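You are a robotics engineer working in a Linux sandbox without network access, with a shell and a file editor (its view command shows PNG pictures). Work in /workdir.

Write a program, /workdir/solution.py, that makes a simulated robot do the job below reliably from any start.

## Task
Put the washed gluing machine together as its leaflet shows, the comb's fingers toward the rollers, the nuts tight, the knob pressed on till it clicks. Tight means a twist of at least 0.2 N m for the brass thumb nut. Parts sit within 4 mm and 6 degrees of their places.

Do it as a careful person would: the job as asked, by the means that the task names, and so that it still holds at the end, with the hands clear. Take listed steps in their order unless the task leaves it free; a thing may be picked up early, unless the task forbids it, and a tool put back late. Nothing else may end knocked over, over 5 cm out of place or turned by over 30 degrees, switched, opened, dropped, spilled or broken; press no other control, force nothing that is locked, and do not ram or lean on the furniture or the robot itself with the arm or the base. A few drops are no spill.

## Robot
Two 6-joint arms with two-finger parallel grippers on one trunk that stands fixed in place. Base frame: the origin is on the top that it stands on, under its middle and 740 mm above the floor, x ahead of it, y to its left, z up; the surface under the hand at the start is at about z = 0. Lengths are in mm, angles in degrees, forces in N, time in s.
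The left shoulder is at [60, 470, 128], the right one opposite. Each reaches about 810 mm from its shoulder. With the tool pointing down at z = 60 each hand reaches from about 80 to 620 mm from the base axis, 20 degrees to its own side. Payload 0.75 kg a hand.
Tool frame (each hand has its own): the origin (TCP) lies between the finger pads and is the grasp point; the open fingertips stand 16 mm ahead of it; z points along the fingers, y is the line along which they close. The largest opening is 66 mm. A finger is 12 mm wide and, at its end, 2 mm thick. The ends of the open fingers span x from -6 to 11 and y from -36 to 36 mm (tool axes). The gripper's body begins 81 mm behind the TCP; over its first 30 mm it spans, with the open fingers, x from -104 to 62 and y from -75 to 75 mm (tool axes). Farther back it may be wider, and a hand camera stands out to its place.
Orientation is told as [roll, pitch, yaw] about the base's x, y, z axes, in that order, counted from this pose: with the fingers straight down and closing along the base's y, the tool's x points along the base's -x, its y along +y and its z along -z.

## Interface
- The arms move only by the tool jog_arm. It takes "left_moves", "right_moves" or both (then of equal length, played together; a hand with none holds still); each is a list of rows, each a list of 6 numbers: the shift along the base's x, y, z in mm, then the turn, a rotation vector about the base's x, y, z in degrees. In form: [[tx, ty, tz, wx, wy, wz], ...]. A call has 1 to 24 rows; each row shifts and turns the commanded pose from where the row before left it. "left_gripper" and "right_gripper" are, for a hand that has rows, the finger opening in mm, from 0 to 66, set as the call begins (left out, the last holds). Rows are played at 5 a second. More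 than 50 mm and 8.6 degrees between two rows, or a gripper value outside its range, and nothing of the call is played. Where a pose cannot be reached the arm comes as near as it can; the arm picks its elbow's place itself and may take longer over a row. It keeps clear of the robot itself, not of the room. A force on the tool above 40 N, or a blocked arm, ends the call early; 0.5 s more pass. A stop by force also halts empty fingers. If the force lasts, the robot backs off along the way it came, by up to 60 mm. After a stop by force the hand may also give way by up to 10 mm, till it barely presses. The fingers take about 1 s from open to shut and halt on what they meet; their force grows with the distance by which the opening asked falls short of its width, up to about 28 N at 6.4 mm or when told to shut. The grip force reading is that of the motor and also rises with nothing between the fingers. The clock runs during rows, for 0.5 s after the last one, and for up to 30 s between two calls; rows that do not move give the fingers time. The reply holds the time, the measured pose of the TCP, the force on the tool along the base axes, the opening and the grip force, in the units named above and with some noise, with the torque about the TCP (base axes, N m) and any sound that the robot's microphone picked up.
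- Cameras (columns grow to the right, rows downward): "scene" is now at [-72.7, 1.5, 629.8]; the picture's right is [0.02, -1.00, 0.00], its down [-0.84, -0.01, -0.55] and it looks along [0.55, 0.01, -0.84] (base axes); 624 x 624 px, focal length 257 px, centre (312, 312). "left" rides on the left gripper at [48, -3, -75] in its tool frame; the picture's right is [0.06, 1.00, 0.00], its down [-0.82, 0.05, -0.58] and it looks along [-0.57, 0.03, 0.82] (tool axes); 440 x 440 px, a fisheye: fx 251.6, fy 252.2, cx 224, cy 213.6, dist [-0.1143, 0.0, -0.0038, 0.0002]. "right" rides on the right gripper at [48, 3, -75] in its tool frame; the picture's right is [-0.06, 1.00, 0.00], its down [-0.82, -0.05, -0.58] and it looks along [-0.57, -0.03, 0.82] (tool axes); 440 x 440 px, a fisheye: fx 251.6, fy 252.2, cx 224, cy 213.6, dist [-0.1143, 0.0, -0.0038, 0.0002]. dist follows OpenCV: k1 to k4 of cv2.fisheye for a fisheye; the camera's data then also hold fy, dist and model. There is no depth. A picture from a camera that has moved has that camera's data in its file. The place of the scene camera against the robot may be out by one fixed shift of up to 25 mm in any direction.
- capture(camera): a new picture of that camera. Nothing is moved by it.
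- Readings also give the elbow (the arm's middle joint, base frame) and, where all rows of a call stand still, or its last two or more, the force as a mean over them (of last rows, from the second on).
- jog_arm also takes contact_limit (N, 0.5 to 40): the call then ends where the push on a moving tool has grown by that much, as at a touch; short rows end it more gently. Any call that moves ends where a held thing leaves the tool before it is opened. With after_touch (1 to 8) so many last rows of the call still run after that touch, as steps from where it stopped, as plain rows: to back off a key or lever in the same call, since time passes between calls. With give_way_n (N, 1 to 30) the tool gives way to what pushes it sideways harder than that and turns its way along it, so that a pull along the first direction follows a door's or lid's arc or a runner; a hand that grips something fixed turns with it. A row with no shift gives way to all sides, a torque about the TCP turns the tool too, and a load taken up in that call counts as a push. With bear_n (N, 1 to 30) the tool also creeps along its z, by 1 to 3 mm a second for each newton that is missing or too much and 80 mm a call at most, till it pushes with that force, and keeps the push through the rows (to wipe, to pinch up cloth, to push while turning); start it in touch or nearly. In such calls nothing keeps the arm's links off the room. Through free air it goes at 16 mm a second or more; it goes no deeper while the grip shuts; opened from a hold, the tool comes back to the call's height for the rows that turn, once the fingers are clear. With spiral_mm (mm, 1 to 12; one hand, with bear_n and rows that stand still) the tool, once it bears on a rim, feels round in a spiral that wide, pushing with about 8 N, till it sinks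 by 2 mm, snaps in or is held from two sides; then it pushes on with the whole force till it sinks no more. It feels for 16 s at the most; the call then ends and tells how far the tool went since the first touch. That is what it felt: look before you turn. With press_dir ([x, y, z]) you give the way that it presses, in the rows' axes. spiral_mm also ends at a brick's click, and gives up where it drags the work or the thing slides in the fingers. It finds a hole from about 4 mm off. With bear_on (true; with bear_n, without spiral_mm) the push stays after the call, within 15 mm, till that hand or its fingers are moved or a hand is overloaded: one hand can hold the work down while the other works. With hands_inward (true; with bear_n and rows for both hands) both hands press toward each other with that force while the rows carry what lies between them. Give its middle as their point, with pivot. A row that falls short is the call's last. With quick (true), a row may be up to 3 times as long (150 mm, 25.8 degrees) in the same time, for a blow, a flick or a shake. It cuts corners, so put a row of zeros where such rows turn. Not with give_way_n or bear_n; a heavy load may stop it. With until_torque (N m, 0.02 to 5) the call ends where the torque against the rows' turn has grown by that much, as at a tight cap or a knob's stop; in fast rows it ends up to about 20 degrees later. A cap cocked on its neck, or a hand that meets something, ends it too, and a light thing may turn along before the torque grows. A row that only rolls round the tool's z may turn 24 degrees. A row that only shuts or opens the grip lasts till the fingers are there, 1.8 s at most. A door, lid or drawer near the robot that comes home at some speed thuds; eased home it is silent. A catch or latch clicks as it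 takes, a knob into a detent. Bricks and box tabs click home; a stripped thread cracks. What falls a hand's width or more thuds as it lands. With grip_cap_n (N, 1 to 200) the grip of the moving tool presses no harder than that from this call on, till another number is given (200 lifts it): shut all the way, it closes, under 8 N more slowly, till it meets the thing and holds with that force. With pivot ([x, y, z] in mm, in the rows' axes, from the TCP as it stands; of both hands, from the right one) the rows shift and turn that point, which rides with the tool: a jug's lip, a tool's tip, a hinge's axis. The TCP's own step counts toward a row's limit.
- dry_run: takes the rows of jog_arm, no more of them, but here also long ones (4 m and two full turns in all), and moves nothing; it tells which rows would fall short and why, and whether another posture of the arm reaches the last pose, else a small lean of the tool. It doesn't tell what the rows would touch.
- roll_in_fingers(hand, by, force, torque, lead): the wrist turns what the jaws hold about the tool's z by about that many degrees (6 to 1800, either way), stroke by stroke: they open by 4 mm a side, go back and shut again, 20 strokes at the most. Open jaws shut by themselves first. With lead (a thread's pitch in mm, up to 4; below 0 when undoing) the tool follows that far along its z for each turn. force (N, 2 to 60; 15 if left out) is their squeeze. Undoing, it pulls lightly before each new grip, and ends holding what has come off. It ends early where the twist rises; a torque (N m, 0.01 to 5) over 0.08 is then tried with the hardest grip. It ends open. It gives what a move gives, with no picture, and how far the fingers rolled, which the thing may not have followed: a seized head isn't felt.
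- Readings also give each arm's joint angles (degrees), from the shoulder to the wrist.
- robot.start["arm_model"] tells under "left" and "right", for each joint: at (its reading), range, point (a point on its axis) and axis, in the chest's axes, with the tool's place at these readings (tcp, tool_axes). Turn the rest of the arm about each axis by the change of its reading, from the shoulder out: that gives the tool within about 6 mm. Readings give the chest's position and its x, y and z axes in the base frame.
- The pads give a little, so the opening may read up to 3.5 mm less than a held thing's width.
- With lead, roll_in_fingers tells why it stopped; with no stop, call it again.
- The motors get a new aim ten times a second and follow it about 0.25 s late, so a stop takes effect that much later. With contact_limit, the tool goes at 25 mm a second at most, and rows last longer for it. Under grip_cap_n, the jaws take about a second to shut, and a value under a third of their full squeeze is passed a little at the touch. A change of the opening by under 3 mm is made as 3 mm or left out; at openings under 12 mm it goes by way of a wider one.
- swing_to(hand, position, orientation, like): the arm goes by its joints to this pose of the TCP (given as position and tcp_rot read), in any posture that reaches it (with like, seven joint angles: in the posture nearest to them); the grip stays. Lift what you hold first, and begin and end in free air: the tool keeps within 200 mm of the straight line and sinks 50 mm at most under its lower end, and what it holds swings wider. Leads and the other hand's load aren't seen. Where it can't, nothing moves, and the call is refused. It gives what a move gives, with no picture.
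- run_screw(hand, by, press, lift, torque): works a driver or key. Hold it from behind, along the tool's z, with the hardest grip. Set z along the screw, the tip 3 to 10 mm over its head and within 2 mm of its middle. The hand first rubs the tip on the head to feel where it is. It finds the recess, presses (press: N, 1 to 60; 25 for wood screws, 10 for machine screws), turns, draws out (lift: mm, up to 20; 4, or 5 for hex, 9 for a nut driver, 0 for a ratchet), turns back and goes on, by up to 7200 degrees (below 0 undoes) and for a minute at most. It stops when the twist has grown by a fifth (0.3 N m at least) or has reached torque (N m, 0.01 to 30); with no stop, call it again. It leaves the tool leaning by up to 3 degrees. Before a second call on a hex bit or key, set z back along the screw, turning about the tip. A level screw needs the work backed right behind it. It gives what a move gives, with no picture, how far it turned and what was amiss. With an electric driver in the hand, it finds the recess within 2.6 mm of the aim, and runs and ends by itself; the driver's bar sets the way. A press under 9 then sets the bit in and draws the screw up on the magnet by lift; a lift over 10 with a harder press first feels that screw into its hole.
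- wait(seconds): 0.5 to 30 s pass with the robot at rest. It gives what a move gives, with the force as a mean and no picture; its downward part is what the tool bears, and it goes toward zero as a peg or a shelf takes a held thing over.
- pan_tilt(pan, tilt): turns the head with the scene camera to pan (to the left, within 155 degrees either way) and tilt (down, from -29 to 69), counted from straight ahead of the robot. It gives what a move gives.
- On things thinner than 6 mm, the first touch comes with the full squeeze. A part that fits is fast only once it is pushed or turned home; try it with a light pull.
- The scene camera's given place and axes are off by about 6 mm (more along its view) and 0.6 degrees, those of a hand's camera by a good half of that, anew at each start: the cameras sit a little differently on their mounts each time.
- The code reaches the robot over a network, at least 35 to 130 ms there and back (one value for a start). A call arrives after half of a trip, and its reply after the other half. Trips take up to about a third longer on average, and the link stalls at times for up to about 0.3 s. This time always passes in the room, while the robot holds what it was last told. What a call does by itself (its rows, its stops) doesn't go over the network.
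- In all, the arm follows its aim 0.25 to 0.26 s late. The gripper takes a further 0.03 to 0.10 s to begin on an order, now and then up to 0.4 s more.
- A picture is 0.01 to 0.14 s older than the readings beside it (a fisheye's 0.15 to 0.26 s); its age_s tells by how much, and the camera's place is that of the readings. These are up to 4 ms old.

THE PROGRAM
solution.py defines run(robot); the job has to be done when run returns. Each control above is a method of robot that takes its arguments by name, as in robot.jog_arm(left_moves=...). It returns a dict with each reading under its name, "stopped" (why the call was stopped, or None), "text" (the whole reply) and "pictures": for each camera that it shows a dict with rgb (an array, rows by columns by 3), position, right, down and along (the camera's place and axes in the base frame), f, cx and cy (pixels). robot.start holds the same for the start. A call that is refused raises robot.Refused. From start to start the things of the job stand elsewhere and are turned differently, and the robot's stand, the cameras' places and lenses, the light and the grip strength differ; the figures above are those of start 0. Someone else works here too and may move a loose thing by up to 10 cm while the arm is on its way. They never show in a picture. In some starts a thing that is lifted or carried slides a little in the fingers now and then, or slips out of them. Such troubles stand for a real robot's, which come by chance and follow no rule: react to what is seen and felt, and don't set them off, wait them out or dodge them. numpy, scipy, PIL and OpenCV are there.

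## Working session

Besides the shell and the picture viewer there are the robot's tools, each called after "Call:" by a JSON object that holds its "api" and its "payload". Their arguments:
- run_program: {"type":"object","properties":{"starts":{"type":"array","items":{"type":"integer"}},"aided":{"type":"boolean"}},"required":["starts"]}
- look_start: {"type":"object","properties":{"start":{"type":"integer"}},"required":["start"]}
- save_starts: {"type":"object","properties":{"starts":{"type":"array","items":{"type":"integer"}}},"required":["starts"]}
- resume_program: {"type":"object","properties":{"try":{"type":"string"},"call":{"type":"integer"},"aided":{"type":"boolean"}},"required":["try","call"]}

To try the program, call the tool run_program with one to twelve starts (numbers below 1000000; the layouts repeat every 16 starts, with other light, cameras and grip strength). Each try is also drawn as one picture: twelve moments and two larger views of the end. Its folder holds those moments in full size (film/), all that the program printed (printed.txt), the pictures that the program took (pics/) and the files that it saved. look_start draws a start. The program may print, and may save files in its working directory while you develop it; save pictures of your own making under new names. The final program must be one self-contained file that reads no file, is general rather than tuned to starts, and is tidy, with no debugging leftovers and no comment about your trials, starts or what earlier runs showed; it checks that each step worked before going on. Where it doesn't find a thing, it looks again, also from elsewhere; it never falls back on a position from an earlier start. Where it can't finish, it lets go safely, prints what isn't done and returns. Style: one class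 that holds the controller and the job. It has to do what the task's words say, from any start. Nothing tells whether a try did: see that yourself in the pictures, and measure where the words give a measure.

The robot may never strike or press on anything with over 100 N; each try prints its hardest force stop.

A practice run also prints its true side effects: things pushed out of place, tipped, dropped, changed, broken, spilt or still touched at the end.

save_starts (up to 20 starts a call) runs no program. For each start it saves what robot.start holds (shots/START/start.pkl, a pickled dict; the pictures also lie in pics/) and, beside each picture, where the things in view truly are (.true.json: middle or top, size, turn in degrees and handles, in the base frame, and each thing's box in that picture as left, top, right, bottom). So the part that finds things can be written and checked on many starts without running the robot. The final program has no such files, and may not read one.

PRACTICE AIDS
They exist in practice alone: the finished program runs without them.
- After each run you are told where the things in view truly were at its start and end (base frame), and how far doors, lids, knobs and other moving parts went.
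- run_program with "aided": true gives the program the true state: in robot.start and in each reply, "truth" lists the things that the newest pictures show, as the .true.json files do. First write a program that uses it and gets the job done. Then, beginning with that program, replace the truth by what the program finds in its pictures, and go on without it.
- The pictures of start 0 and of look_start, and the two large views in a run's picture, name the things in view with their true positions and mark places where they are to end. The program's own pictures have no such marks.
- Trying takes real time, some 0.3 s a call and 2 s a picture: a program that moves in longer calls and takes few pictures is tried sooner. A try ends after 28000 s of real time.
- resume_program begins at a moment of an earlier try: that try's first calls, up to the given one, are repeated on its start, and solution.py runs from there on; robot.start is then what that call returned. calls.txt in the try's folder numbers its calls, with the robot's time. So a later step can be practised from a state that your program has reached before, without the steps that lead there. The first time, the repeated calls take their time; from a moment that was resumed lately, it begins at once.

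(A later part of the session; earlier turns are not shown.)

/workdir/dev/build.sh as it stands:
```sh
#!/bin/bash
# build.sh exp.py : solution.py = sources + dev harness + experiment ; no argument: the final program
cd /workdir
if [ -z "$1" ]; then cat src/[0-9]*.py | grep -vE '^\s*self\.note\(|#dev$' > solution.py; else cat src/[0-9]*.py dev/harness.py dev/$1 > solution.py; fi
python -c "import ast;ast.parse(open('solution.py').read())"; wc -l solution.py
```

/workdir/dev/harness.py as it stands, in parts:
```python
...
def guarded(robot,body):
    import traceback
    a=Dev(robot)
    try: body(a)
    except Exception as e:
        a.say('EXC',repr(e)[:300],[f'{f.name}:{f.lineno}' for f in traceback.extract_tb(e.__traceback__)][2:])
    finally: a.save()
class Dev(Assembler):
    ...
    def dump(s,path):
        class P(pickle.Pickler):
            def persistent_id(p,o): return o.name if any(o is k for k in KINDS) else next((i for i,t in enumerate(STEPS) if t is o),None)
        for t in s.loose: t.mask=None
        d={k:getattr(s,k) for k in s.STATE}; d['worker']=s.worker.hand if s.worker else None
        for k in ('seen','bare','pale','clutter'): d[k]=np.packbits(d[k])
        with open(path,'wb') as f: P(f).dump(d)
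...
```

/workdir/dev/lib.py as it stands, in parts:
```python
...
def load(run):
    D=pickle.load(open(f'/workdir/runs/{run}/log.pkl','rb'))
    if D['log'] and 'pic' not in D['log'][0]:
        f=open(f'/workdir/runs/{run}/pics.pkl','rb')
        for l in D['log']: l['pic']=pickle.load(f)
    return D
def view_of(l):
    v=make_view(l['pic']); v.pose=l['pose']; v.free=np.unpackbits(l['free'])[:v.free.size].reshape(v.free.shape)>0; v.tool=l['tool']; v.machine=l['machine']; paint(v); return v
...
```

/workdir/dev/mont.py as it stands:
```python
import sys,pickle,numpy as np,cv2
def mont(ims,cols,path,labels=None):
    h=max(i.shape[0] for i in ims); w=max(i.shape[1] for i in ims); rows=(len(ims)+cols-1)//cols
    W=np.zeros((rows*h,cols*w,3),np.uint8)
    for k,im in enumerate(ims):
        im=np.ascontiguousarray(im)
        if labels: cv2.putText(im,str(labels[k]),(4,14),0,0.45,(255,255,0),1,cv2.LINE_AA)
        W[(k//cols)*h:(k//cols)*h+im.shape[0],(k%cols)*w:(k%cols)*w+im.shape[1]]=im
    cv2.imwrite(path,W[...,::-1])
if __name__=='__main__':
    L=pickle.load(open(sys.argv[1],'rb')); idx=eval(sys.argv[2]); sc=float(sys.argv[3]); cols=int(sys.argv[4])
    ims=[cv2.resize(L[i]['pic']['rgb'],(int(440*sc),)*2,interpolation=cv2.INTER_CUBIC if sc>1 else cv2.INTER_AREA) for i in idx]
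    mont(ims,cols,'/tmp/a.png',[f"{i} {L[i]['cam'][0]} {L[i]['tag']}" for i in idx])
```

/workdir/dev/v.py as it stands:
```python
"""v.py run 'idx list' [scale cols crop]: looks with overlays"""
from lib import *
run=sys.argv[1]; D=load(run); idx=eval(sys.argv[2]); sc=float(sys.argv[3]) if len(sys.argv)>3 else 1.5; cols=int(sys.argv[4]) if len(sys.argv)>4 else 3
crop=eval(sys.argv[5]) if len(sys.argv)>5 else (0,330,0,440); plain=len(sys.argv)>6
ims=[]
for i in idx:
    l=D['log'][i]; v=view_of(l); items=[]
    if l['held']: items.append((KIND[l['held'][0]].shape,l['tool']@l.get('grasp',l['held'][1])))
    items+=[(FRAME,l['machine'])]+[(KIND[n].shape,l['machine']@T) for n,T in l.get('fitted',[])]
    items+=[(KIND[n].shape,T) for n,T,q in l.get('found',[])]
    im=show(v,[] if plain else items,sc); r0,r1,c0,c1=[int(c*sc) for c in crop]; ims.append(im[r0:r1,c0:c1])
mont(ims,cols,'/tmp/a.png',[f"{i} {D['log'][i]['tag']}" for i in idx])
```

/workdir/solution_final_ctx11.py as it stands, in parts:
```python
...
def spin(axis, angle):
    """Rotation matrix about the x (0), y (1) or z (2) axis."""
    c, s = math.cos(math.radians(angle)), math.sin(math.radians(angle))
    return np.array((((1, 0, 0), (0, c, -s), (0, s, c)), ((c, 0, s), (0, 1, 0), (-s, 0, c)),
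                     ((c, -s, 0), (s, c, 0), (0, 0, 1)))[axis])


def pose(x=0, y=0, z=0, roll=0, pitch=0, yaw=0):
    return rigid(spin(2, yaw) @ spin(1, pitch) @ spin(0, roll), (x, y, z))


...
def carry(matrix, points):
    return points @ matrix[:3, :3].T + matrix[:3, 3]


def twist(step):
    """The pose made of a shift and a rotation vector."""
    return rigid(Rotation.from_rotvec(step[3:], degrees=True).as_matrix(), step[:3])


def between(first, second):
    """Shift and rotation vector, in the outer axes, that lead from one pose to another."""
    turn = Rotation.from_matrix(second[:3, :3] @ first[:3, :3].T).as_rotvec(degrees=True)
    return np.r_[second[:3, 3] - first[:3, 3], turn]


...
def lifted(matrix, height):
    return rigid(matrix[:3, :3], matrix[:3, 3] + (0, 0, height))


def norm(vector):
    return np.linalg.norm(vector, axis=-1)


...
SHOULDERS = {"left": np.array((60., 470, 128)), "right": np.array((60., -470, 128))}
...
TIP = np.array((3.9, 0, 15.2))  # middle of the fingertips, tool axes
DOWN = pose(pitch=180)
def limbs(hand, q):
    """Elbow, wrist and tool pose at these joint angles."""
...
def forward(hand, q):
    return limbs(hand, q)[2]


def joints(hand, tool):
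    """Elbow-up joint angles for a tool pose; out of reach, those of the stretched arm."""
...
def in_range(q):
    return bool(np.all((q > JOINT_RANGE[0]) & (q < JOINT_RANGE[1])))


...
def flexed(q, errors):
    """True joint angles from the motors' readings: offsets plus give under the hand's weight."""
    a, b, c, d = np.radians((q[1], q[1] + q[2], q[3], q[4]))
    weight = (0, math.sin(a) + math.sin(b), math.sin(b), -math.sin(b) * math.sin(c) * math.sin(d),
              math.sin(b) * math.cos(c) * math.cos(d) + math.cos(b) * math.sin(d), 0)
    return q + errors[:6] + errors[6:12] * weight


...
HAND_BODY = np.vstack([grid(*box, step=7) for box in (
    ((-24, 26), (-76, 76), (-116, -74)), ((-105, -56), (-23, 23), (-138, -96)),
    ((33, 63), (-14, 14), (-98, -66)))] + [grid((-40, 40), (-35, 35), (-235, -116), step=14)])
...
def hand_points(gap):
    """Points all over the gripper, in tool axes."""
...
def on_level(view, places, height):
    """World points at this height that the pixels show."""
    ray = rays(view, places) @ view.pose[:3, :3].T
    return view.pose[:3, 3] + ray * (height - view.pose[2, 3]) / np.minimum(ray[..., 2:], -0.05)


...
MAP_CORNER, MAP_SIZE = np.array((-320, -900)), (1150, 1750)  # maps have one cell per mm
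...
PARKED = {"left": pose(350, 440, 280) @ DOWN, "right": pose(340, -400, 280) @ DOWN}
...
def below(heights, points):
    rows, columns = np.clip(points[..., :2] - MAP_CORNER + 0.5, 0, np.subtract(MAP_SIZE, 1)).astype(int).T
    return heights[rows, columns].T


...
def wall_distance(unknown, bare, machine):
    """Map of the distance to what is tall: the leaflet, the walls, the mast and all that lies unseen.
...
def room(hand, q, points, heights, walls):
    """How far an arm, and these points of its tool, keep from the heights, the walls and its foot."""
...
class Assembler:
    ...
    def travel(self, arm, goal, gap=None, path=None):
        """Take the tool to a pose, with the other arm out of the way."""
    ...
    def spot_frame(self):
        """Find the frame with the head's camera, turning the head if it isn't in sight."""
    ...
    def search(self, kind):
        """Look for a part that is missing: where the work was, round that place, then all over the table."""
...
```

```bash
cd /workdir/dev; cp /workdir/solution_final_ctx11.py ../solution.py; python v.py 047_start15 "[8,9,10,11,12,13]" 1.2 3 "(0,330,0,440)"; cat > t_dry.py <<'EOF'
from lib import *
import re, collections
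q0,out=pickle.load(open('/workdir/runs/047_start15/dry.pkl','rb'))
print(collections.Counter(re.sub(r'[\d.]+','#',t)[:150] for q,t in out).most_common(12))
EOF
python t_dry.py
```

```text
[('every row is in reach', 1071), ("right hand would fall short: row # (row #: the arm would meet the robot's body; short by # mm and # degrees; no clear posture reaches the last pose fr", 377), ("right hand would fall short: row #, # (row #: the arm would meet the robot's body; short by # mm and # degrees; no clear posture reaches the last pose", 51), ("right hand would fall short: row # (row #: the arm would meet the robot's body; short by # mm and # degrees; another posture of the arm reaches the la", 1)]
```

View /tmp/a.png

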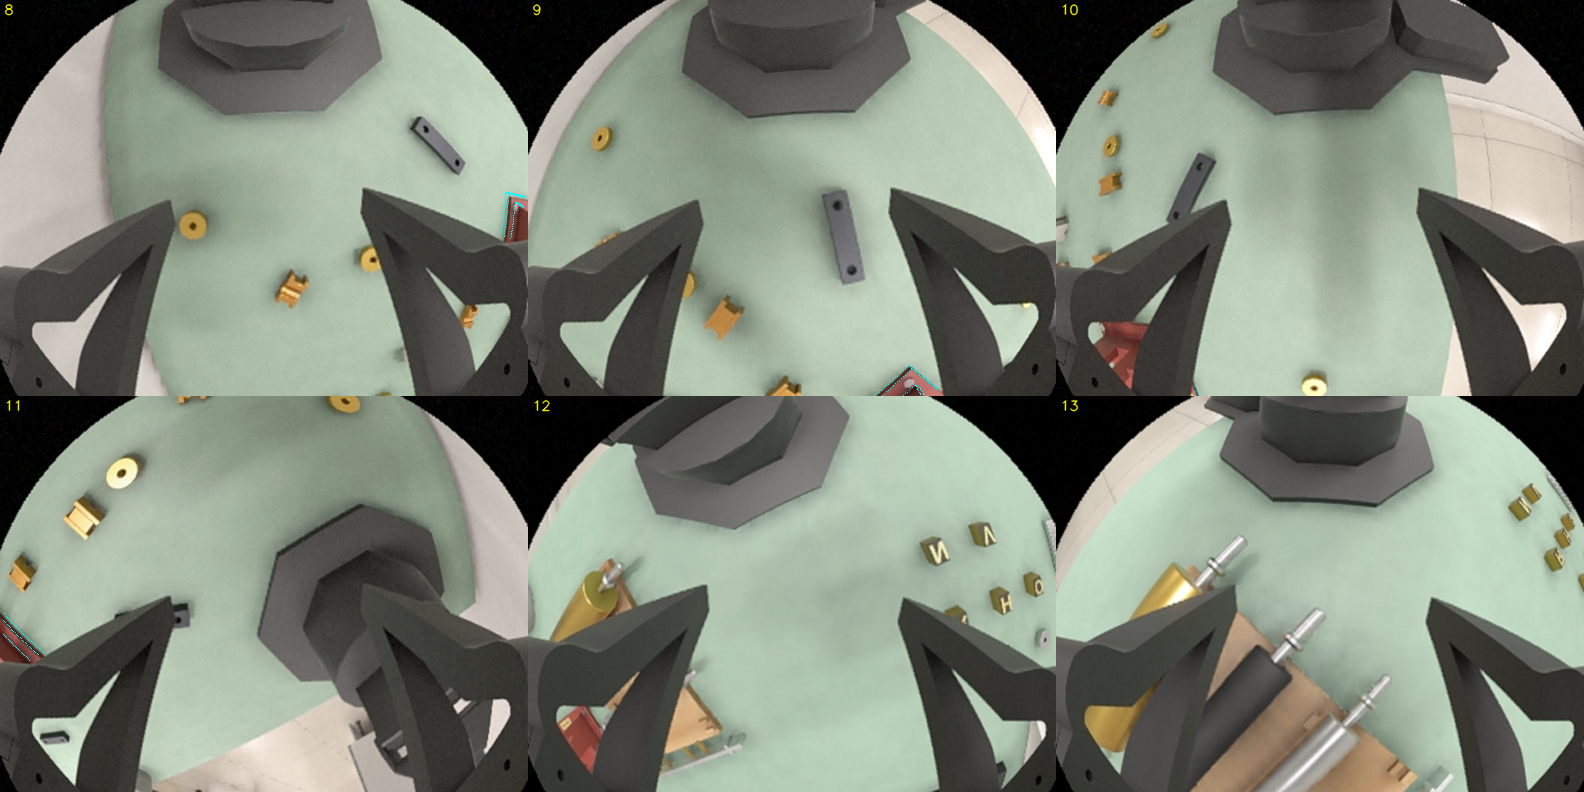

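```bash
cd /workdir/dev; cat > t_foot.py <<'EOF'
from lib import *
D=load('047_start15')
for i,off,pts in ((8,(0,0),[(221,114),(319,110),(381,57),(160,67),(240,71),(300,69)]),(9,(528,0),[(748,118),(857,112),(910,58),(683,70),(765,70),(830,68)]),(10,(1056,0),[(1275,113),(1372,108),(1213,68)]),(11,(0,396),[(362,505),(278,553),(258,637),(296,680),(432,530)]),(13,(1056,396),[(1270,503),(1385,506),(1434,467),(1220,455)])):
    l=D['log'][i]; v=view_of(l); S=SHOULDERS[l['hand']]
    for h in (0,6):
        P=on_level(v,(np.array(pts)-off+.5)/1.2-.5,h)[:,:2]-S[:2]
        print(i,h,v.pose[:3,3]-S*(1,1,0),[(int(norm(p)),int(math.degrees(math.atan2(p[1],p[0])))) for p in P])
import re
q0,out=pickle.load(open('/workdir/runs/047_start15/dry.pkl','rb'))
S=SHOULDERS['right']
R=[]
for q,t in out:
    T=forward('right',q); P=carry(T,hand_points(38)); r=norm(P[:,:2]-S[:2])
    m=re.findall(r'short by ([\d.]+) mm',t)
    R.append((t!='every row is in reach',r.min(),P[r.argmin(),2],norm(carry(T,TIP)[:2]-S[:2]),q[2],q[4],q[2]+q[4]))
R=np.array(R)
for lo in range(60,170,5):
    m=(R[:,1]>=lo)&(R[:,1]<lo+5); print(lo,m.sum(),R[m,0].mean().round(2))
EOF
python t_foot.py
```

```text
8 0 [124.02  -0.03 264.34] [(111, -22), (112, 22), (117, 70), (107, -67), (65, -20), (68, 25)]
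8 6 [124.02  -0.03 264.34] [(111, -21), (112, 22), (115, 69), (106, -66), (66, -20), (69, 24)]
9 0 [122.37 122.27 233.25] [(109, 22), (111, 69), (113, 117), (110, -26), (60, 19), (63, 72)]
9 6 [122.37 122.27 233.25] [(110, 23), (112, 69), (112, 114), (108, -24), (63, 21), (65, 70)]
10 0 [ -0.70 179.42 254.93] [(109, 67), (110, 113), (111, 17)]
10 6 [ -0.70 179.42 254.93] [(110, 68), (112, 112), (109, 19)]
11 0 [216.37  33.71 220.90] [(108, -22), (110, 23), (113, 70), (119, 113), (115, -71)]
11 6 [216.37  33.71 220.90] [(110, -21), (112, 22), (112, 68), (115, 110), (113, -68)]
13 0 [ 148.94 -161.41  216.58] [(105, -71), (102, -16), (108, 32), (110, -120)]
13 6 [ 148.94 -161.41  216.58] [(108, -69), (105, -17), (106, 28), (109, -117)]
60 70 0.83
65 66 0.89
70 69 0.74
75 78 0.63
80 85 0.54
85 101 0.47
90 80 0.42
95 79 0.41
100 124 0.29
105 71 0.14
110 83 0.06
115 67 0.03
120 76 0.0
125 57 0.0
130 66 0.0
135 54 0.0
140 45 0.0
145 39 0.0
150 37 0.0
155 45 0.0
160 31 0.0
165 28 0.0
```

```bash
cd /workdir/dev; cat > t_dry.py <<'EOF'
from lib import *
import re
import matplotlib; matplotlib.use('Agg')
EOF
python t_dry.py 2>&1 | tail -1
cat > t_dry.py <<'EOF'
from lib import *
import re
q0,out=pickle.load(open('/workdir/runs/047_start15/dry.pkl','rb'))
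S=SHOULDERS['right']; H=hand_points(38)
parts={'tips':H[:,2]>-12,'fing':(H[:,2]<=-12)&(np.arange(len(H))>=len(HAND_BODY)),'rail':(np.arange(len(H))<len(HAND_BODY))&(np.abs(H[:,0])<27)&(H[:,2]>-116.5),'motor':H[:,0]<-50,'cam':(H[:,0]>32.5)&(H[:,2]>-100),'wrist':H[:,2]<-140}
# the free envelope: least radius by height over poses that are free
bins=np.r_[0:60:6,60:260:15]
print('z   ',' '.join('%3d'%b for b in bins[:-1]))
for name,m in parts.items():
    P=np.vstack([carry(forward('right',q),H[m]) for q,t in out if t=='every row is in reach'])
    r=norm(P[:,:2]-S[:2]); k=np.digitize(P[:,2],bins)-1
    print(name.ljust(4)[:4],' '.join('%3d'%(r[k==i].min() if (k==i).any() else 0) for i in range(len(bins)-1)))
# upper arm frame
print('upper arm')
bins=np.r_[-40:300:20]
print('z   ',' '.join('%3d'%b for b in bins[:-1]))
for name,m in parts.items():
    P=np.vstack([(carry(forward('right',q),H[m])-S)@(spin(2,q[0])@spin(1,q[1])) for q,t in out if t=='every row is in reach'])
    r=norm(P[:,:2]); k=np.digitize(P[:,2],bins)-1
    print(name.ljust(4)[:4],' '.join('%3d'%(r[k==i].min() if (k==i).any() else 0) for i in range(len(bins)-1)))
EOF
python t_dry.py
```

```text
ModuleNotFoundError: No module named 'matplotlib'
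z      0   6  12  18  24  30  36  42  48  54  60  75  90 105 120 135 150 165 180 195 210 225 240
tips 112 107 108 111 110 110 107 108 108 107 109 114   0   0   0   0   0   0   0   0   0   0   0
fing 170 142 128 125 118 116 116 112 110 106 101  98  87  85  84 107   0   0   0   0   0   0   0
rail 209 194 181 165 149 129 123 123 121 115  89  78  74  71  70  68  64  76  87   0   0   0   0
moto 242 235 226 169 154 137 136 134 130 120 111  92  73  65  64  61  61  61  63  70  74 134   0
cam    0   0 188 174 154 148 143 138 117 113  83  75  73  63  62  61  88 156   0   0   0   0   0
wris   0   0   0   0   0   0   0   0   0   0 251 191 147 120 111 103  81  80  78  76  74  72  68
upper arm
z    -40 -20   0  20  40  60  80 100 120 140 160 180 200 220 240 260
tips 124 129 138 160 194 201   0   0   0   0   0   0   0   0   0   0
fing  85  86 101 121 133 148 163 181 200   0   0   0   0   0   0   0
rail  66  68  71  79  82 107 125 139 155 168 192   0   0   0   0   0
moto  61  63  62  61  63  74  83 102 114 133 148 168   0   0   0   0
cam   52  59  91  97 119 130 149 168 177 188   0   0   0   0   0   0
wris 123 100  88  91  97 101 104 121 148 170 186 204 218 228 238 246
```

```bash
cd /workdir/dev; cat > t_dry.py <<'EOF'
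from lib import *
import re
q0,out=pickle.load(open('/workdir/runs/047_start15/dry.pkl','rb'))
S=SHOULDERS['right']; H=hand_points(38)
free=np.array([t=='every row is in reach' for q,t in out]); Q=np.array([q for q,t in out])
PP=np.array([carry(forward('right',q),H)-S*(1,1,0) for q in Q])
P=PP[free].reshape(-1,3)
r=norm(P[:,:2]); ang=np.degrees(np.arctan2(P[:,1],P[:,0]))
bins=np.arange(-30,115,7.5)
print('ang      ',' '.join('%3d'%b for b in bins[:-1]))
k=np.digitize(ang,bins)-1
for lo,hi in ((0,20),(20,40),(40,60),(60,66),(66,72),(72,80),(80,100),(100,130),(130,200)):
    m=(P[:,2]>=lo)&(P[:,2]<hi)
    print('%3d-%3d  '%(lo,hi),' '.join('%3d'%(r[m&(k==i)].min() if (m&(k==i)).any() else 0) for i in range(len(bins)-1)))
rr=norm(PP[...,:2]); zz=PP[...,2]
octo=np.max([PP[...,:2]@spin(2,a)[:2,0] for a in range(0,360,45)],0)
best=[]
for name,d in (('round',rr),('oct',octo)):
  for R1 in range(100,125,2):
    for Z1 in range(60,90,4):
        c1=((d<R1)&(zz<Z1)).any(1)
        for R2 in range(56,90,3):
          for Z2 in (120,160,200):
            c=c1|((rr<R2)&(zz<Z2)).any(1)
            best.append(((c&free).sum()+3*(~c&~free).sum(),(c&free).sum(),(~c&~free).sum(),name,R1,Z1,R2,Z2))
for b in sorted(best)[:8]: print(b)
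print([b for b in sorted(best) if b[3]=='round'][:3])
EOF
python t_dry.py
```

```text
ang       -30 -22 -15  -7   0   7  15  22  30  37  45  52  60  67  75  82  90  97 105
  0- 20   121 126 115 114 121 120 119 118 110 114 107 112 118 111 119 118 119 121 114
 20- 40   119 119 113 112 114 117 118 116 120 118 113 113 114 112 109 107 111 113 120
 40- 60   119 115 114 111 110 112 113 114 116 116 116 111 110 106 107 107 111 111 118
 60- 66   115 112 113 111 110 108 114 115 117 115 114 110 109 103 108 107 114 112 116
 66- 72    88  87 104 110 108 106 112 114  92  96  90 113 108 104 100 106 113 116 113
 72- 80    87  84  85 107  83  82 110  85  89  82  84  91 104 102  99 102 108 112  88
 80-100    73  79  81  78  76  80  81  80  84  78  81  84  76  81  84  76  81  75  81
100-130    74  75  71  65  63  63  63  64  65  66  68  70  71  66  66  66  68  64  64
130-200    63  61  64  72  62  61  61  62  63  63  65  65  62  61  61  62  63  62  62
(np.int64(102), np.int64(60), np.int64(14), 'round', 114, 72, 71, 120)
(np.int64(105), np.int64(63), np.int64(14), 'round', 114, 72, 74, 120)
(np.int64(106), np.int64(58), np.int64(16), 'round', 114, 72, 65, 120)
(np.int64(107), np.int64(59), np.int64(16), 'round', 114, 72, 68, 120)
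(np.int64(107), np.int64(77), np.int64(10), 'round', 114, 76, 71, 120)
(np.int64(108), np.int64(57), np.int64(17), 'round', 114, 72, 56, 120)
(np.int64(108), np.int64(57), np.int64(17), 'round', 114, 72, 56, 160)
(np.int64(108), np.int64(57), np.int64(17), 'round', 114, 72, 56, 200)
[(np.int64(102), np.int64(60), np.int64(14), 'round', 114, 72, 71, 120), (np.int64(105), np.int64(63), np.int64(14), 'round', 114, 72, 74, 120), (np.int64(106), np.int64(58), np.int64(16), 'round', 114, 72, 65, 120)]
```

```bash
cd /workdir/dev; cat > t_off.py <<'EOF'
from lib import *
import glob
for p in sorted(glob.glob('/workdir/runs/04[45]_*/log.pkl')):
    D=pickle.load(open(p,'rb')); row=[]
    for k,hand in enumerate(('right','left')):
        S=SHOULDERS[hand]
        T=pose(S[0]+135,S[1],20,pitch=20)@DOWN; q=joints(hand,T)
        true=forward(hand,flexed(q,D['errors'][3+18*k:21+18*k]))
        row.append((carry(true,TIP)-carry(T,TIP))[0])
    print(p.split('/')[-2],np.array(row),end='; ')
print(T[:3,2],q)
EOF
python t_off.py; grep -h "robot's body" ../runs/04[0-6]*/printed.txt | wc -l; grep -c "robot's body" ../runs/04[0-6]*/printed.txt | grep -v ":0"
```

```text
044_start200 [ 8.83 -5.80]; 044_start201 [ 4.56 -3.21]; 044_start202 [-1.22 -5.32]; 044_start203 [-4.59  2.21]; 044_start204 [ 0.51 -0.60]; 044_start205 [-8.34 -1.04]; 044_start206 [-0.70 -0.42]; 044_start207 [ 4.05 -8.74]; 045_start208 [-8.67  9.05]; 045_start209 [  6.05 -11.19]; 045_start210 [ 8.70 -1.37]; 045_start211 [ -0.92 -13.94]; 045_start212 [-1.12 -0.55]; 045_start213 [1.14 8.00]; 045_start214 [-4.91  0.24]; 045_start215 [ -2.31 -15.52]; 045_start220 [-0.28 -1.31]; [-0.34  0.00 -0.94] [  0.00   1.16 137.76   0.00  61.08   0.00]
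33
../runs/042_start78/printed.txt:1
../runs/042_start85/printed.txt:2
../runs/043_start104/printed.txt:1
../runs/043_start87/printed.txt:3
../runs/044_start200/printed.txt:4
../runs/044_start203/printed.txt:3
../runs/044_start206/printed.txt:1
../runs/045_start212/printed.txt:1
../runs/045_start213/printed.txt:2
../runs/046_start1007/printed.txt:15
```

```bash
cd /workdir/dev; for r in 042_start85 043_start104 043_start87 044_start200 044_start203 044_start206 045_start212 045_start213; do echo $r; grep -E "PLAN|robot's body" ../runs/$r/notes.txt | grep -B2 "SETBACK.*robot's body" | grep -v "^--" | sed -E 's/^\[[0-9]+ //; s/ +/ /g' | grep -v TEXT | cut -c1-210; done
```

```text
042_start85
759s L113] PLAN bearing right 19.81 False [ 152.13 -365.53 7.48] tool z [-0.31 0.03 -0.95] x [-0.94 0.11 0.31]
775s L114] SETBACK the right arm was halted: it would meet the robot's body do:2023 fetch:1697 take:1625 grab:1584 glide:1282 follow:1275 play:2149 play:1254
996s L150] PLAN bearing right 23.23 False [ 151.85 -366.17 6.74] tool z [-0.31 0.02 -0.95] x [ 0.95 -0.11 -0.31]
1020s L151] SETBACK the right arm was halted: it would meet the robot's body do:2023 fetch:1697 take:1625 grab:1584 glide:1282 follow:1275 play:2149 play:1254
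043_start104
299s L39] PLAN bearing right 9.09 True [ 201.02 -402.75 8.02] tool z [-0.22 0.21 -0.95] x [ 0.69 -0.66 -0.31]
316s L40] SETBACK the right arm was halted: it would meet the robot's body do:2039 fetch:1710 take:1637 grab:1598 line_up:1323 play:2165 play:1265
043_start87
326s L40] PLAN bearing left 38.14 False [136.53 -59.17 16.04] tool z [-0.56 -0.42 -0.71] x [ 0.56 0.44 -0.70]
392s L44] SETBACK the left arm was halted: it would meet the robot's body do:2039 fetch:1716 set_down:1668 glide:1293 follow:1286 play:2165 play:1265
427s L48] PLAN bearing left 39.66 False [131.41 -62.94 16.51] tool z [-0.62 -0.36 -0.70] x [ 0.61 0.36 -0.71]
492s L52] SETBACK the left arm was halted: it would meet the robot's body do:2039 fetch:1716 set_down:1668 glide:1293 follow:1286 play:2165 play:1265
497s L54] SETBACK the left arm was halted: it would meet the robot's body set_down:1668 glide:1293 follow:1286 play:2165 play:1265
044_start200
313s L40] PLAN bearing right 5.42 True [ 202.55 -402.68 7.74] tool z [-0.22 0.22 -0.95] x [-0.69 0.65 0.31]
333s L42] SETBACK the right arm was halted: it would meet the robot's body do:2056 fetch:1744 take:1650 grab:1621 shift:1313 trace:1308 play:2182 play:1275
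339s L43] PLAN bearing right 9.86 True [ 200.32 -405.37 9.54] tool z [-0.24 0.22 -0.95] x [ 0.67 -0.67 -0.33]
356s L44] SETBACK the right arm was halted: it would meet the robot's body do:2056 fetch:1744 take:1650 grab:1611 line_up:1335 play:2182 play:1275
367s L45] PLAN bearing right 14.97 True [ 200.42 -405.09 9.86] tool z [-0.23 0.23 -0.94] x [-0.67 0.67 0.33]
381s L47] SETBACK the right arm was halted: it would meet the robot's body do:2056 fetch:1744 take:1650 grab:1621 shift:1313 trace:1308 play:2182 play:1275
547s L70] PLAN bearing right 18.56 True [ 199.96 -405.56 6.77] tool z [-0.23 0.22 -0.95] x [ 0.67 -0.67 -0.32]
562s L71] SETBACK the right arm was halted: it would meet the robot's body do:2056 fetch:1744 take:1650 grab:1611 line_up:1335 play:2182 play:1275
044_start203
840s L114] PLAN bearing right 17.39 False [ 145.81 -344.06 7.28] tool z [-0.17 0.02 -0.99] x [-0.98 -0.06 0.16]
863s L116] SETBACK the right arm was halted: it would meet the robot's body do:2056 fetch:1744 take:1650 grab:1621 shift:1313 trace:1308 play:2182 play:1275
869s L117] PLAN bearing right 19.69 False [ 146.17 -345.27 7.57] tool z [-0.15 -0.01 -0.99] x [ 0.99 0.06 -0.15]
900s L118] SETBACK the right arm was halted: it would meet the robot's body do:2056 fetch:1744 take:1650 grab:1611 line_up:1335 play:2182 play:1275
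918s L119] PLAN bearing right 25.38 False [ 146.62 -343.87 10.46] tool z [-0.14 -0.05 -0.99] x [-0.99 -0.06 0.15]
942s L121] SETBACK the right arm was halted: it would meet the robot's body do:2056 fetch:1744 take:1650 grab:1621 shift:1313 trace:1308 play:2182 play:1275
044_start206
1432s L173] PLAN nut right 19.0 False [ 149.05 -356.80 5.61] tool z [-0.15 -0.04 -0.99] x [-0.95 -0.26 0.15]
1442s L174] SETBACK the right arm was halted: it would meet the robot's body do:2056 fetch:1744 take:1650 grab:1609 glide:1303 follow:1296 play:2182 play:1275
045_start212
887s L124] PLAN bearing right 21.33 False [ 118.05 -323.69 7.66] tool z [ 0.23 -0.20 -0.95] x [ 0.72 -0.62 0.31]
914s L126] SETBACK the right arm was halted: it would meet the robot's body do:2070 fetch:1751 take:1657 grab:1628 shift:1320 trace:1315 play:2196 play:1282
045_start213
880s L132] PLAN bearing right 25.27 False [ 151.73 -366.28 7.51] tool z [-0.45 0.05 -0.89] x [-0.89 0.10 0.45]
905s L134] SETBACK the right arm was halted: it would meet the robot's body do:2070 fetch:1751 take:1657 grab:1628 shift:1320 trace:1315 play:2196 play:1282
910s L135] PLAN bearing right 28.21 False [ 151.87 -366.13 7.31] tool z [-0.45 0.05 -0.89] x [ 0.89 -0.12 -0.45]
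936s L136] SETBACK the right arm was halted: it would meet the robot's body do:2070 fetch:1751 take:1657 grab:1616 glide:1310 follow:1303 play:2196 play:1282
```

```bash
cd /workdir/dev; for r in 044_start200 044_start203 045_start212 045_start213; do grep -E "TEXT.*robot's body" ../runs/$r/notes.txt | cut -c1-420; done; cat >> t_dry.py <<'EOF'
c=((rr<114)&(zz<72)).any(1)|((rr<71)&(zz<120)).any(1)
for i in np.flatnonzero(~c&~free): print(Q[i],rr[i].min().round(),zz[i][rr[i].argmin()].round(),rr[i][zz[i]<72].min().round(),out[i][1][75:115])
print(np.sort(Q[free,2])[-10:])
EOF
python t_dry.py | tail -16
```

```text
[117 333s L42] TEXT [ 1.47  4.19  1.44  1.43 -4.23 -1.42] ["right hand out of reach, approached as far as the arm can: row 3 (row 3: the arm would meet the robot's body; short by 4.0 mm and 0.0 degrees)"]
[127 356s L44] TEXT [ 0.11  1.46  1.12  0.58 -2.53 -0.16] ["right hand out of reach, approached as far as the arm can: row 2 (row 2: the arm would meet the robot's body; short by 6.0 mm and 0.0 degrees)"]
[138 381s L47] TEXT [ 1.26  1.83  2.03  1.64 -4.01 -1.43] ["right hand out of reach, approached as far as the arm can: row 2 (row 2: the arm would meet the robot's body; short by 3.0 mm and 0.0 degrees)"]
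[196 562s L71] TEXT [ 0.19  2.53  1.14  0.96 -3.91 -1.02] ["right hand out of reach, approached as far as the arm can: row 2 (row 2: the arm would meet the robot's body; short by 6.0 mm and 0.0 degrees)"]
[389 863s L116] TEXT [ 0.41  3.12  1.65  1.06 -4.12 -0.83] ["right hand out of reach, approached as far as the arm can: row 3 (row 3: the arm would meet the robot's body; short by 4.0 mm and 0.0 degrees)"]
[399 900s L118] TEXT [-0.32  2.22  0.86  0.30 -4.13 -0.31] ["right hand out of reach, approached as far as the arm can: row 2 (row 2: the arm would meet the robot's body; short by 4.0 mm and 0.0 degrees)"]
[411 942s L121] TEXT [ 0.33  1.30  2.45  0.55 -4.60 -0.92] ["right hand out of reach, approached as far as the arm can: row 2 (row 2: the arm would meet the robot's body; short by 4.0 mm and 0.0 degrees)"]
[427 914s L126] TEXT [-2.66  4.97  0.41  0.00 -5.32 -1.92] ["right hand out of reach, approached as far as the arm can: row 4 (row 4: the arm would meet the robot's body; short by 4.0 mm and 0.0 degrees)"]
[430 905s L134] TEXT [ 0.93  1.94  3.05  0.76 -4.27 -1.43] ["right hand out of reach, approached as far as the arm can: row 2 (row 2: the arm would meet the robot's body; short by 4.0 mm and 0.0 degrees)"]
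[438 936s L136] TEXT [ 0.16  0.55  0.23  0.16 -0.66  0.02] ["right hand out of reach, approached as far as the arm can: row 5 (row 5: the arm would meet the robot's body; short by 3.0 mm and 0.0 degrees)"]
[(np.int64(102), np.int64(60), np.int64(14), 'round', 114, 72, 71, 120), (np.int64(105), np.int64(63), np.int64(14), 'round', 114, 72, 74, 120), (np.int64(106), np.int64(58), np.int64(16), 'round', 114, 72, 65, 120)]
[ 25.66  -9.88 142.62   7.29  58.11   0.35] 80.0 106.0 117.0 ody; short by 5.0 mm and 0.0 degrees; no
[ 14.66  -8.37 137.72  15.81  65.88  90.00] 82.0 138.0 116.0 ody; short by 5.0 mm and 2.0 degrees; no
[  43.38   16.63  123.81   -1.97   84.37 -117.20] 115.0 51.0 115.0 ody; short by 6.0 mm and 5.0 degrees; no
[ 39.55  -6.08 143.66 -36.84  61.99 120.49] 78.0 108.0 116.0 ody; short by 4.0 mm and 1.0 degrees; no
[ 107.19    6.97  139.91  -30.52   67.80 -108.00] 74.0 109.0 123.0 ody; short by 3.0 mm and 4.0 degrees; no
[-34.48   7.08 132.99  12.57  69.31  22.71] 115.0 96.0 115.0 ody; short by 3.0 mm and 1.0 degrees; no
[ 96.05 -14.89 143.15  -4.03  51.37  87.61] 81.0 153.0 115.0 ody; short by 4.0 mm and 0.0 degrees; no
[ 10.88   2.67 132.12   9.28  74.05 114.72] 105.0 153.0 114.0 ody; short by 6.0 mm and 3.0 degrees; no
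[-32.35  -1.24 136.61  10.10  61.91  46.50] 95.0 119.0 115.0 ody; short by 6.0 mm and 2.0 degrees; no
[  0.88 -10.30 145.04  23.23  56.21 -58.04] 84.0 90.0 119.0 ody; short by 3.0 mm and 1.0 degrees; no
[ 11.05 -11.91 144.05  13.89  48.29 -70.53] 86.0 146.0 116.0 ody; short by 5.0 mm and 2.0 degrees; no
[ 11.66  20.89 124.90  16.91  84.90  14.53] 115.0 42.0 115.0 ody; short by 6.0 mm and 2.0 degrees; no
[-21.10 -14.03 147.62  19.97  37.50  30.37] 85.0 243.0 117.0 ody; short by 9.0 mm and 3.0 degrees; no
[-13.91  -1.72 137.70  10.61  62.44  16.76] 103.0 114.0 116.0 ody; short by 5.0 mm and 1.0 degrees; no
[147.74 147.75 147.86 148.08 148.08 148.89 149.02 149.06 149.59 149.73]
```

```bash
cd /workdir/dev; cat > t_off.py <<'EOF'
from lib import *
S=SHOULDERS['right']; out=[]
for run,L in (('044_start200',(42,44,47,71)),('044_start203',(116,118,121)),('045_start212',(126,)),('045_start213',(134,136))):
    D=pickle.load(open(f'/workdir/runs/{run}/log.pkl','rb'))
    for i in L:
        l=D['log'][i]; q=l['motors']; P=carry(forward('right',q),hand_points(round(l['gap'])))-S*(1,1,0); r=norm(P[:,:2])
        print(run,i,q,'gap',l['gap'],'min r',r.min().round(),P[r.argmin()],'low',r[P[:,2]<72].min().round(),'tip',carry(forward('right',q),TIP)-S*(1,1,0))
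        out.append((q,l['gap']))
pickle.dump(out,open('/workdir/cache/halts.pkl','wb'))
EOF
python t_off.py
```

```text
044_start200 42 [  1.92  -3.69 138.23  17.28  60.52  37.22] gap 30.3 min r 92.0 [ 92.21   2.59 113.82] low 122.0 tip [139.72  63.02  22.65]
044_start200 44 [   1.66   -9.98  133.28   15.86   71.22 -139.66] gap 30.9 min r 97.0 [ 97.46   0.53 154.56] low 139.0 tip [148.97  57.28  61.61]
044_start200 47 [  0.02  -3.89 138.69  19.00  60.43  34.17] gap 30.9 min r 91.0 [ 91.48   0.32 111.64] low 118.0 tip [140.25  63.52  23.05]
044_start200 71 [   1.39   -9.57  133.85   16.03   70.76 -139.31] gap 30.9 min r 96.0 [ 95.50   0.91 151.75] low 135.0 tip [146.75  56.89  58.21]
044_start203 116 [ 48.25  -9.83 139.90   4.96  54.59  45.77] gap 32.7 min r 96.0 [ 78.28  55.04 114.99] low 125.0 tip [ 91.55 129.71  22.95]
044_start203 118 [  47.41  -15.70  135.82    5.85   64.82 -134.63] gap 30.8 min r 96.0 [ 79.20  54.49 150.20] low 140.0 tip [ 96.67 130.23  58.17]
044_start203 121 [ 47.60 -10.11 140.31   5.21  54.19  44.81] gap 30.8 min r 95.0 [ 78.76  53.10 113.63] low 122.0 tip [ 91.93 128.46  22.15]
045_start212 126 [ 91.48  -4.94 139.28 -16.32  57.08 -40.26] gap 30.3 min r 92.0 [ -1.70  91.62 109.31] low 122.0 tip [ 49.73 149.67  18.73]
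045_start213 134 [ 25.12   2.32 134.91  16.82  65.89  24.74] gap 30.2 min r 109.0 [104.24  31.33 112.08] low 123.0 tip [ 97.24 110.49  23.17]
045_start213 136 [  22.85   -1.46  130.61   15.90   74.93 -154.58] gap 31.1 min r 111.0 [ 64.18  90.28 201.34] low 135.0 tip [112.35 107.01  52.50]
```

```bash
cd /workdir/dev; cat > e_dry.py <<'EOF'
def body(a):
    rng=np.random.default_rng(2); out=[]
    a.spot_frame()
    for arm in a.arms: a.travel(arm,PARKED[arm.hand],40); arm.parked=True
    t=time.time()
    while len(out)<6000 and time.time()-t<1800:
        arm=a.arms[len(out)%2]; mode=len(out)//2%4; S=SHOULDERS[arm.hand]; side=-np.sign(S[1])
        z=rng.uniform(4,40) if rng.random()<0.6 else rng.uniform(40,260)
        if mode<2: p=np.r_[rng.uniform(-30,200),rng.uniform(-180,180),z]
        elif mode==2: p=np.r_[rng.uniform(-30,600),rng.uniform(-600,600),z]
        else: p=S*(1,1,0)+spin(2,side*rng.uniform(-50,135))@X*rng.uniform(115,220)+z*Z
        tl=rng.uniform(0,1)**0.7*57; az=rng.uniform(0,360)
        T=twist(np.r_[0,0,0,spin(2,az)@X*tl])@pose(yaw=rng.uniform(0,360))@DOWN
        T[:3,3]=p-T[:3,:3]@TIP
        q=joints(arm.hand,T); P=carry(T,hand_points(40))
        if not in_range(q) or P[:,2].min()<0 or norm(P[:,:2]-S[:2]).min()<80 or norm(P[:,:2]).min()<28: continue
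        up=joints(arm.hand,lifted(T,150))
        qs=np.vstack([np.linspace(arm.aim,up,6),np.linspace(up,q,4)[1:]]) if in_range(up) else np.linspace(arm.aim,q,9)
        rows=[between(forward(arm.hand,x),forward(arm.hand,y)).tolist() for x,y in zip(qs,qs[1:])]
        try: txt=a.robot.dry_run(**{arm.hand+'_moves':rows})['text']
        except a.robot.Refused as e: txt='REF '+str(e)
        out.append((arm.hand,mode,q,txt))
    pickle.dump(out,open('dry.pkl','wb')); print(len(out),time.time()-t)
def run(robot): guarded(robot,body)
EOF
./build.sh e_dry.py
```

```text
2227 solution.py
```

Call:
{"api": "run_program", "payload": {"starts": [8], "aided": true}}

```text
start 8: the program ran to its end; ended at 351 s after 6002 calls; force stops 0; side effects: none; picture: runs/048_start8/film.png
truly, at the start (base frame, mm): 
truly, at the end (base frame, mm): 
6000 585.7265679836273
```

```bash
cd /workdir/dev; cp /workdir/solution_final_ctx11.py ../solution.py; cat > t_dry2.py <<'EOF'
from lib import *
import re, collections
out=pickle.load(open('/workdir/runs/048_start8/dry.pkl','rb'))
print(collections.Counter(re.sub(r'[\d.]+','#',t.split('(')[-1])[:40] for h,m,q,t in out).most_common(12))
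H=hand_points(40)
def bad(t):
    m=re.search(r'short: row ([\d, ]+)\(',t); return bool(m) and '8' in m.group(1)
B=np.array([bad(t) for *_,t in out]); F=np.array([t=='every row is in reach' for *_,t in out]); print(B.sum(),F.sum(),len(B))
PP=np.array([carry(forward(h,q),H) for h,m,q,t in out],np.float32); SS=np.array([SHOULDERS[h][:2] for h,*_ in out],np.float32)
rr=norm(PP[...,:2]-SS[:,None]); foot=np.minimum(np.maximum(rr-117,PP[...,2]-75),rr-80).min(1)
mast=norm(PP[...,:2]).min(1)
fore=np.array([norm(np.linspace(*limbs(h,q)[:2],12)[:,:2]).min() for h,m,q,t in out])
Q=np.array([q for h,m,q,t in out])
m0=(mast>110)&(fore>110)
print('foot',[(lo,int((m:=m0&(foot>=lo)&(foot<lo+3)).sum()),int(B[m].sum())) for lo in range(-12,24,3)])
print('mast',[(lo,int((m:=(foot>10)&(mast>=lo)&(mast<lo+6)).sum()),int(B[m].sum())) for lo in range(28,130,6)])
print('fore',[(lo,int((m:=(foot>10)&(mast>70)&(fore>=lo)&(fore<lo+10)).sum()),int(B[m].sum())) for lo in range(0,130,10)])
print('fold',[(lo,int((m:=(foot>5)&m0&(Q[:,2]+Q[:,4]>=lo)&(Q[:,2]+Q[:,4]<lo+10)).sum()),int(B[m].sum())) for lo in range(170,260,10)])
for i in np.flatnonzero(B&(foot>5)&(mast>60))[:40]:
    h,m,q,t=out[i]; print(h,q.round(),carry(forward(h,q),TIP).round(),int(foot[i]),int(mast[i]),PP[i][norm(PP[i][:,:2]).argmin()].round(),int(fore[i]),re.findall(r'short: row ([\d, ]+)|by ([\d.]+) mm',t))
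pickle.dump((B,F,foot,mast,fore),open('/tmp/dry.pkl','wb'))
EOF
python t_dry2.py | sed 's/\.00//g; s/  */ /g'
```

```text
[('every row is in reach', 5699), ("row #: the arm would meet the robot's bo", 300), ('row #: the arm is stretched; short by # ', 1)]
298 5699 6000
foot [(-12, 17, 16), (-9, 30, 26), (-6, 38, 29), (-3, 45, 25), (0, 73, 5), (3, 67, 0), (6, 73, 0), (9, 84, 0), (12, 73, 0), (15, 92, 0), (18, 67, 0), (21, 73, 0)]
mast [(28, 191, 53), (34, 183, 31), (40, 179, 33), (46, 181, 13), (52, 155, 14), (58, 172, 6), (64, 163, 1), (70, 170, 1), (76, 156, 2), (82, 162, 1), (88, 139, 0), (94, 141, 0), (100, 131, 0), (106, 139, 0), (112, 132, 0), (118, 100, 0), (124, 133, 0)]
fore [(0, 0, 0), (10, 1, 1), (20, 0, 0), (30, 0, 0), (40, 1, 0), (50, 0, 0), (60, 4, 0), (70, 1, 0), (80, 6, 1), (90, 11, 0), (100, 19, 0), (110, 25, 0), (120, 40, 0)]
fold [(170, 353, 0), (180, 384, 0), (190, 544, 0), (200, 452, 0), (210, 223, 0), (220, 82, 0), (230, 7, 0), (240, 0, 0), (250, 0, 0)]
left [-121 21 92 38 75 8] [-17 88 126] 204 62 [-41 46 234] 195 [('5, 6, 7, 8 ', ''), ('', '64.0')]
left [-122 22 74 37 99 -31] [-22 99 216] 208 77 [-77 4 328] 196 [('8 ', ''), ('', '55.0')]
right [101 69 28 -37 71 8] [ 59 171 27] 418 65 [-31 57 237] 31 [('8 ', ''), ('', '69.0')]
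right [121 35 98 -44 75 3] [ 11 -113 24] 187 61 [-39 -47 112] 197 [('5, 6, 7, 8 ', ''), ('', '76.0')]
right [108 67 22 -31 76 21] [-30 164 74] 406 86 [-12 85 205] 86 [('8 ', ''), ('', '116.0')]
left [-115 45 81 19 99 152] [-10 156 23] 192 61 [-21 58 141] 145 [('7, 8 ', ''), ('', '22.0')]
left [-98 78 22 54 83 -78] [ 145 -145 11] 403 75 [-17 -73 111] 14 [('8 ', ''), ('', '53.0')]
left [-120 26 84 37 107 -8] [ 17 150 167] 177 76 [-15 75 261] 186 [('8 ', ''), ('', '65.0')]
left [-121 38 77 36 97 -125] [-23 96 93] 217 62 [-30 55 245] 192 [('5, 6, 7, 8 ', ''), ('', '51.0')]
```

```bash
cd /workdir/dev; cat > t_dry3.py <<'EOF'
from lib import *
import re
out=pickle.load(open('/workdir/runs/048_start8/dry.pkl','rb')); B,F,foot,mast,fore=pickle.load(open('/tmp/dry.pkl','rb'))
walls=wall_distance(np.zeros(MAP_SIZE,bool),np.zeros(MAP_SIZE,bool),pose(300)); H=hand_points(40); flat=np.full(MAP_SIZE,-500.)
R=np.array([room(h,q,H,flat,walls) for h,m,q,t in out]); body=np.array([norm(carry(forward(h,q),HAND_BODY)[:,:2]).min() for h,m,q,t in out])
print([(lo,int((m:=(foot>3)&(R>=lo)&(R<lo+5)).sum()),int(B[m].sum()),int(B[m&(body>58)].sum())) for lo in range(-5,50,5)])
for i in np.flatnonzero(B&(foot>3)&(R>1.5)&(body>58)):
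    h,m,q,t=out[i]; P=carry(forward(h,q),H); print(h,q.round(),carry(forward(h,q),TIP).round(),int(R[i]),int(body[i]),P[below(walls,P).argmin()].round(),re.findall(r'by ([\d.]+) mm',t))
P=np.vstack([carry(forward(h,q),H[::3]) for (h,m,q,t),f,d in zip(out,F,mast) if f and d<90])
for lo,hi in ((0,30),(30,60),(60,100),(100,150),(150,200),(200,300),(300,450)):
    Pm=P[(P[:,2]>=lo)&(P[:,2]<hi)]; a=np.abs(np.degrees(np.arctan2(Pm[:,1],Pm[:,0])))
    print(lo,[int(norm(Pm[m][:,:2]).min()) if (m:=(a>=b)&(a<b+20)).any() else 0 for b in range(0,180,20)])
EOF
python t_dry3.py | sed 's/\.00//g; s/  */ /g'
```

```text
[(-5, 149, 16, 5), (0, 198, 11, 2), (5, 188, 8, 3), (10, 213, 6, 5), (15, 198, 1, 0), (20, 214, 0, 0), (25, 206, 0, 0), (30, 233, 0, 0), (35, 240, 0, 0), (40, 252, 0, 0), (45, 238, 0, 0)]
right [ 71 52 70 44 91 -161] [ 53 -30 23] 8 82 [ 41 -15 35] ['16.0']
left [-121 21 92 38 75 8] [-17 88 126] 3 62 [-50 38 230] ['64.0']
right [ 78 26 117 83 45 -57] [ -7 -56 33] 14 67 [-17 -49 49] ['25.0']
left [-78 68 38 -41 103 166] [ 28 -36 18] 9 68 [ 13 -42 31] ['25.0']
right [121 35 98 -44 75 3] [ 11 -113 24] 12 61 [-39 -47 112] ['76.0']
right [ 78 64 38 31 102 -2] [52 21 29] 5 60 [34 23 42] ['7.0']
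left [-76 60 56 -34 110 138] [50 59 29] 10 59 [43 16 60] ['3.0']
right [118 26 112 -66 51 -67] [ 23 -64 36] 12 61 [-75 -47 102] ['16.0']
left [-72 31 109 -77 44 -50] [50 23 22] 13 75 [32 37 24] ['24.0']
0 [58, 57, 57, 58, 58, 63, 68, 87, 0]
30 [40, 39, 39, 41, 45, 47, 54, 60, 100]
60 [31, 29, 31, 30, 33, 37, 41, 42, 65]
100 [28, 28, 28, 28, 29, 32, 32, 43, 96]
150 [29, 28, 29, 29, 29, 30, 33, 36, 63]
200 [28, 29, 29, 28, 29, 31, 35, 38, 55]
300 [29, 30, 29, 28, 29, 33, 41, 42, 57]
```

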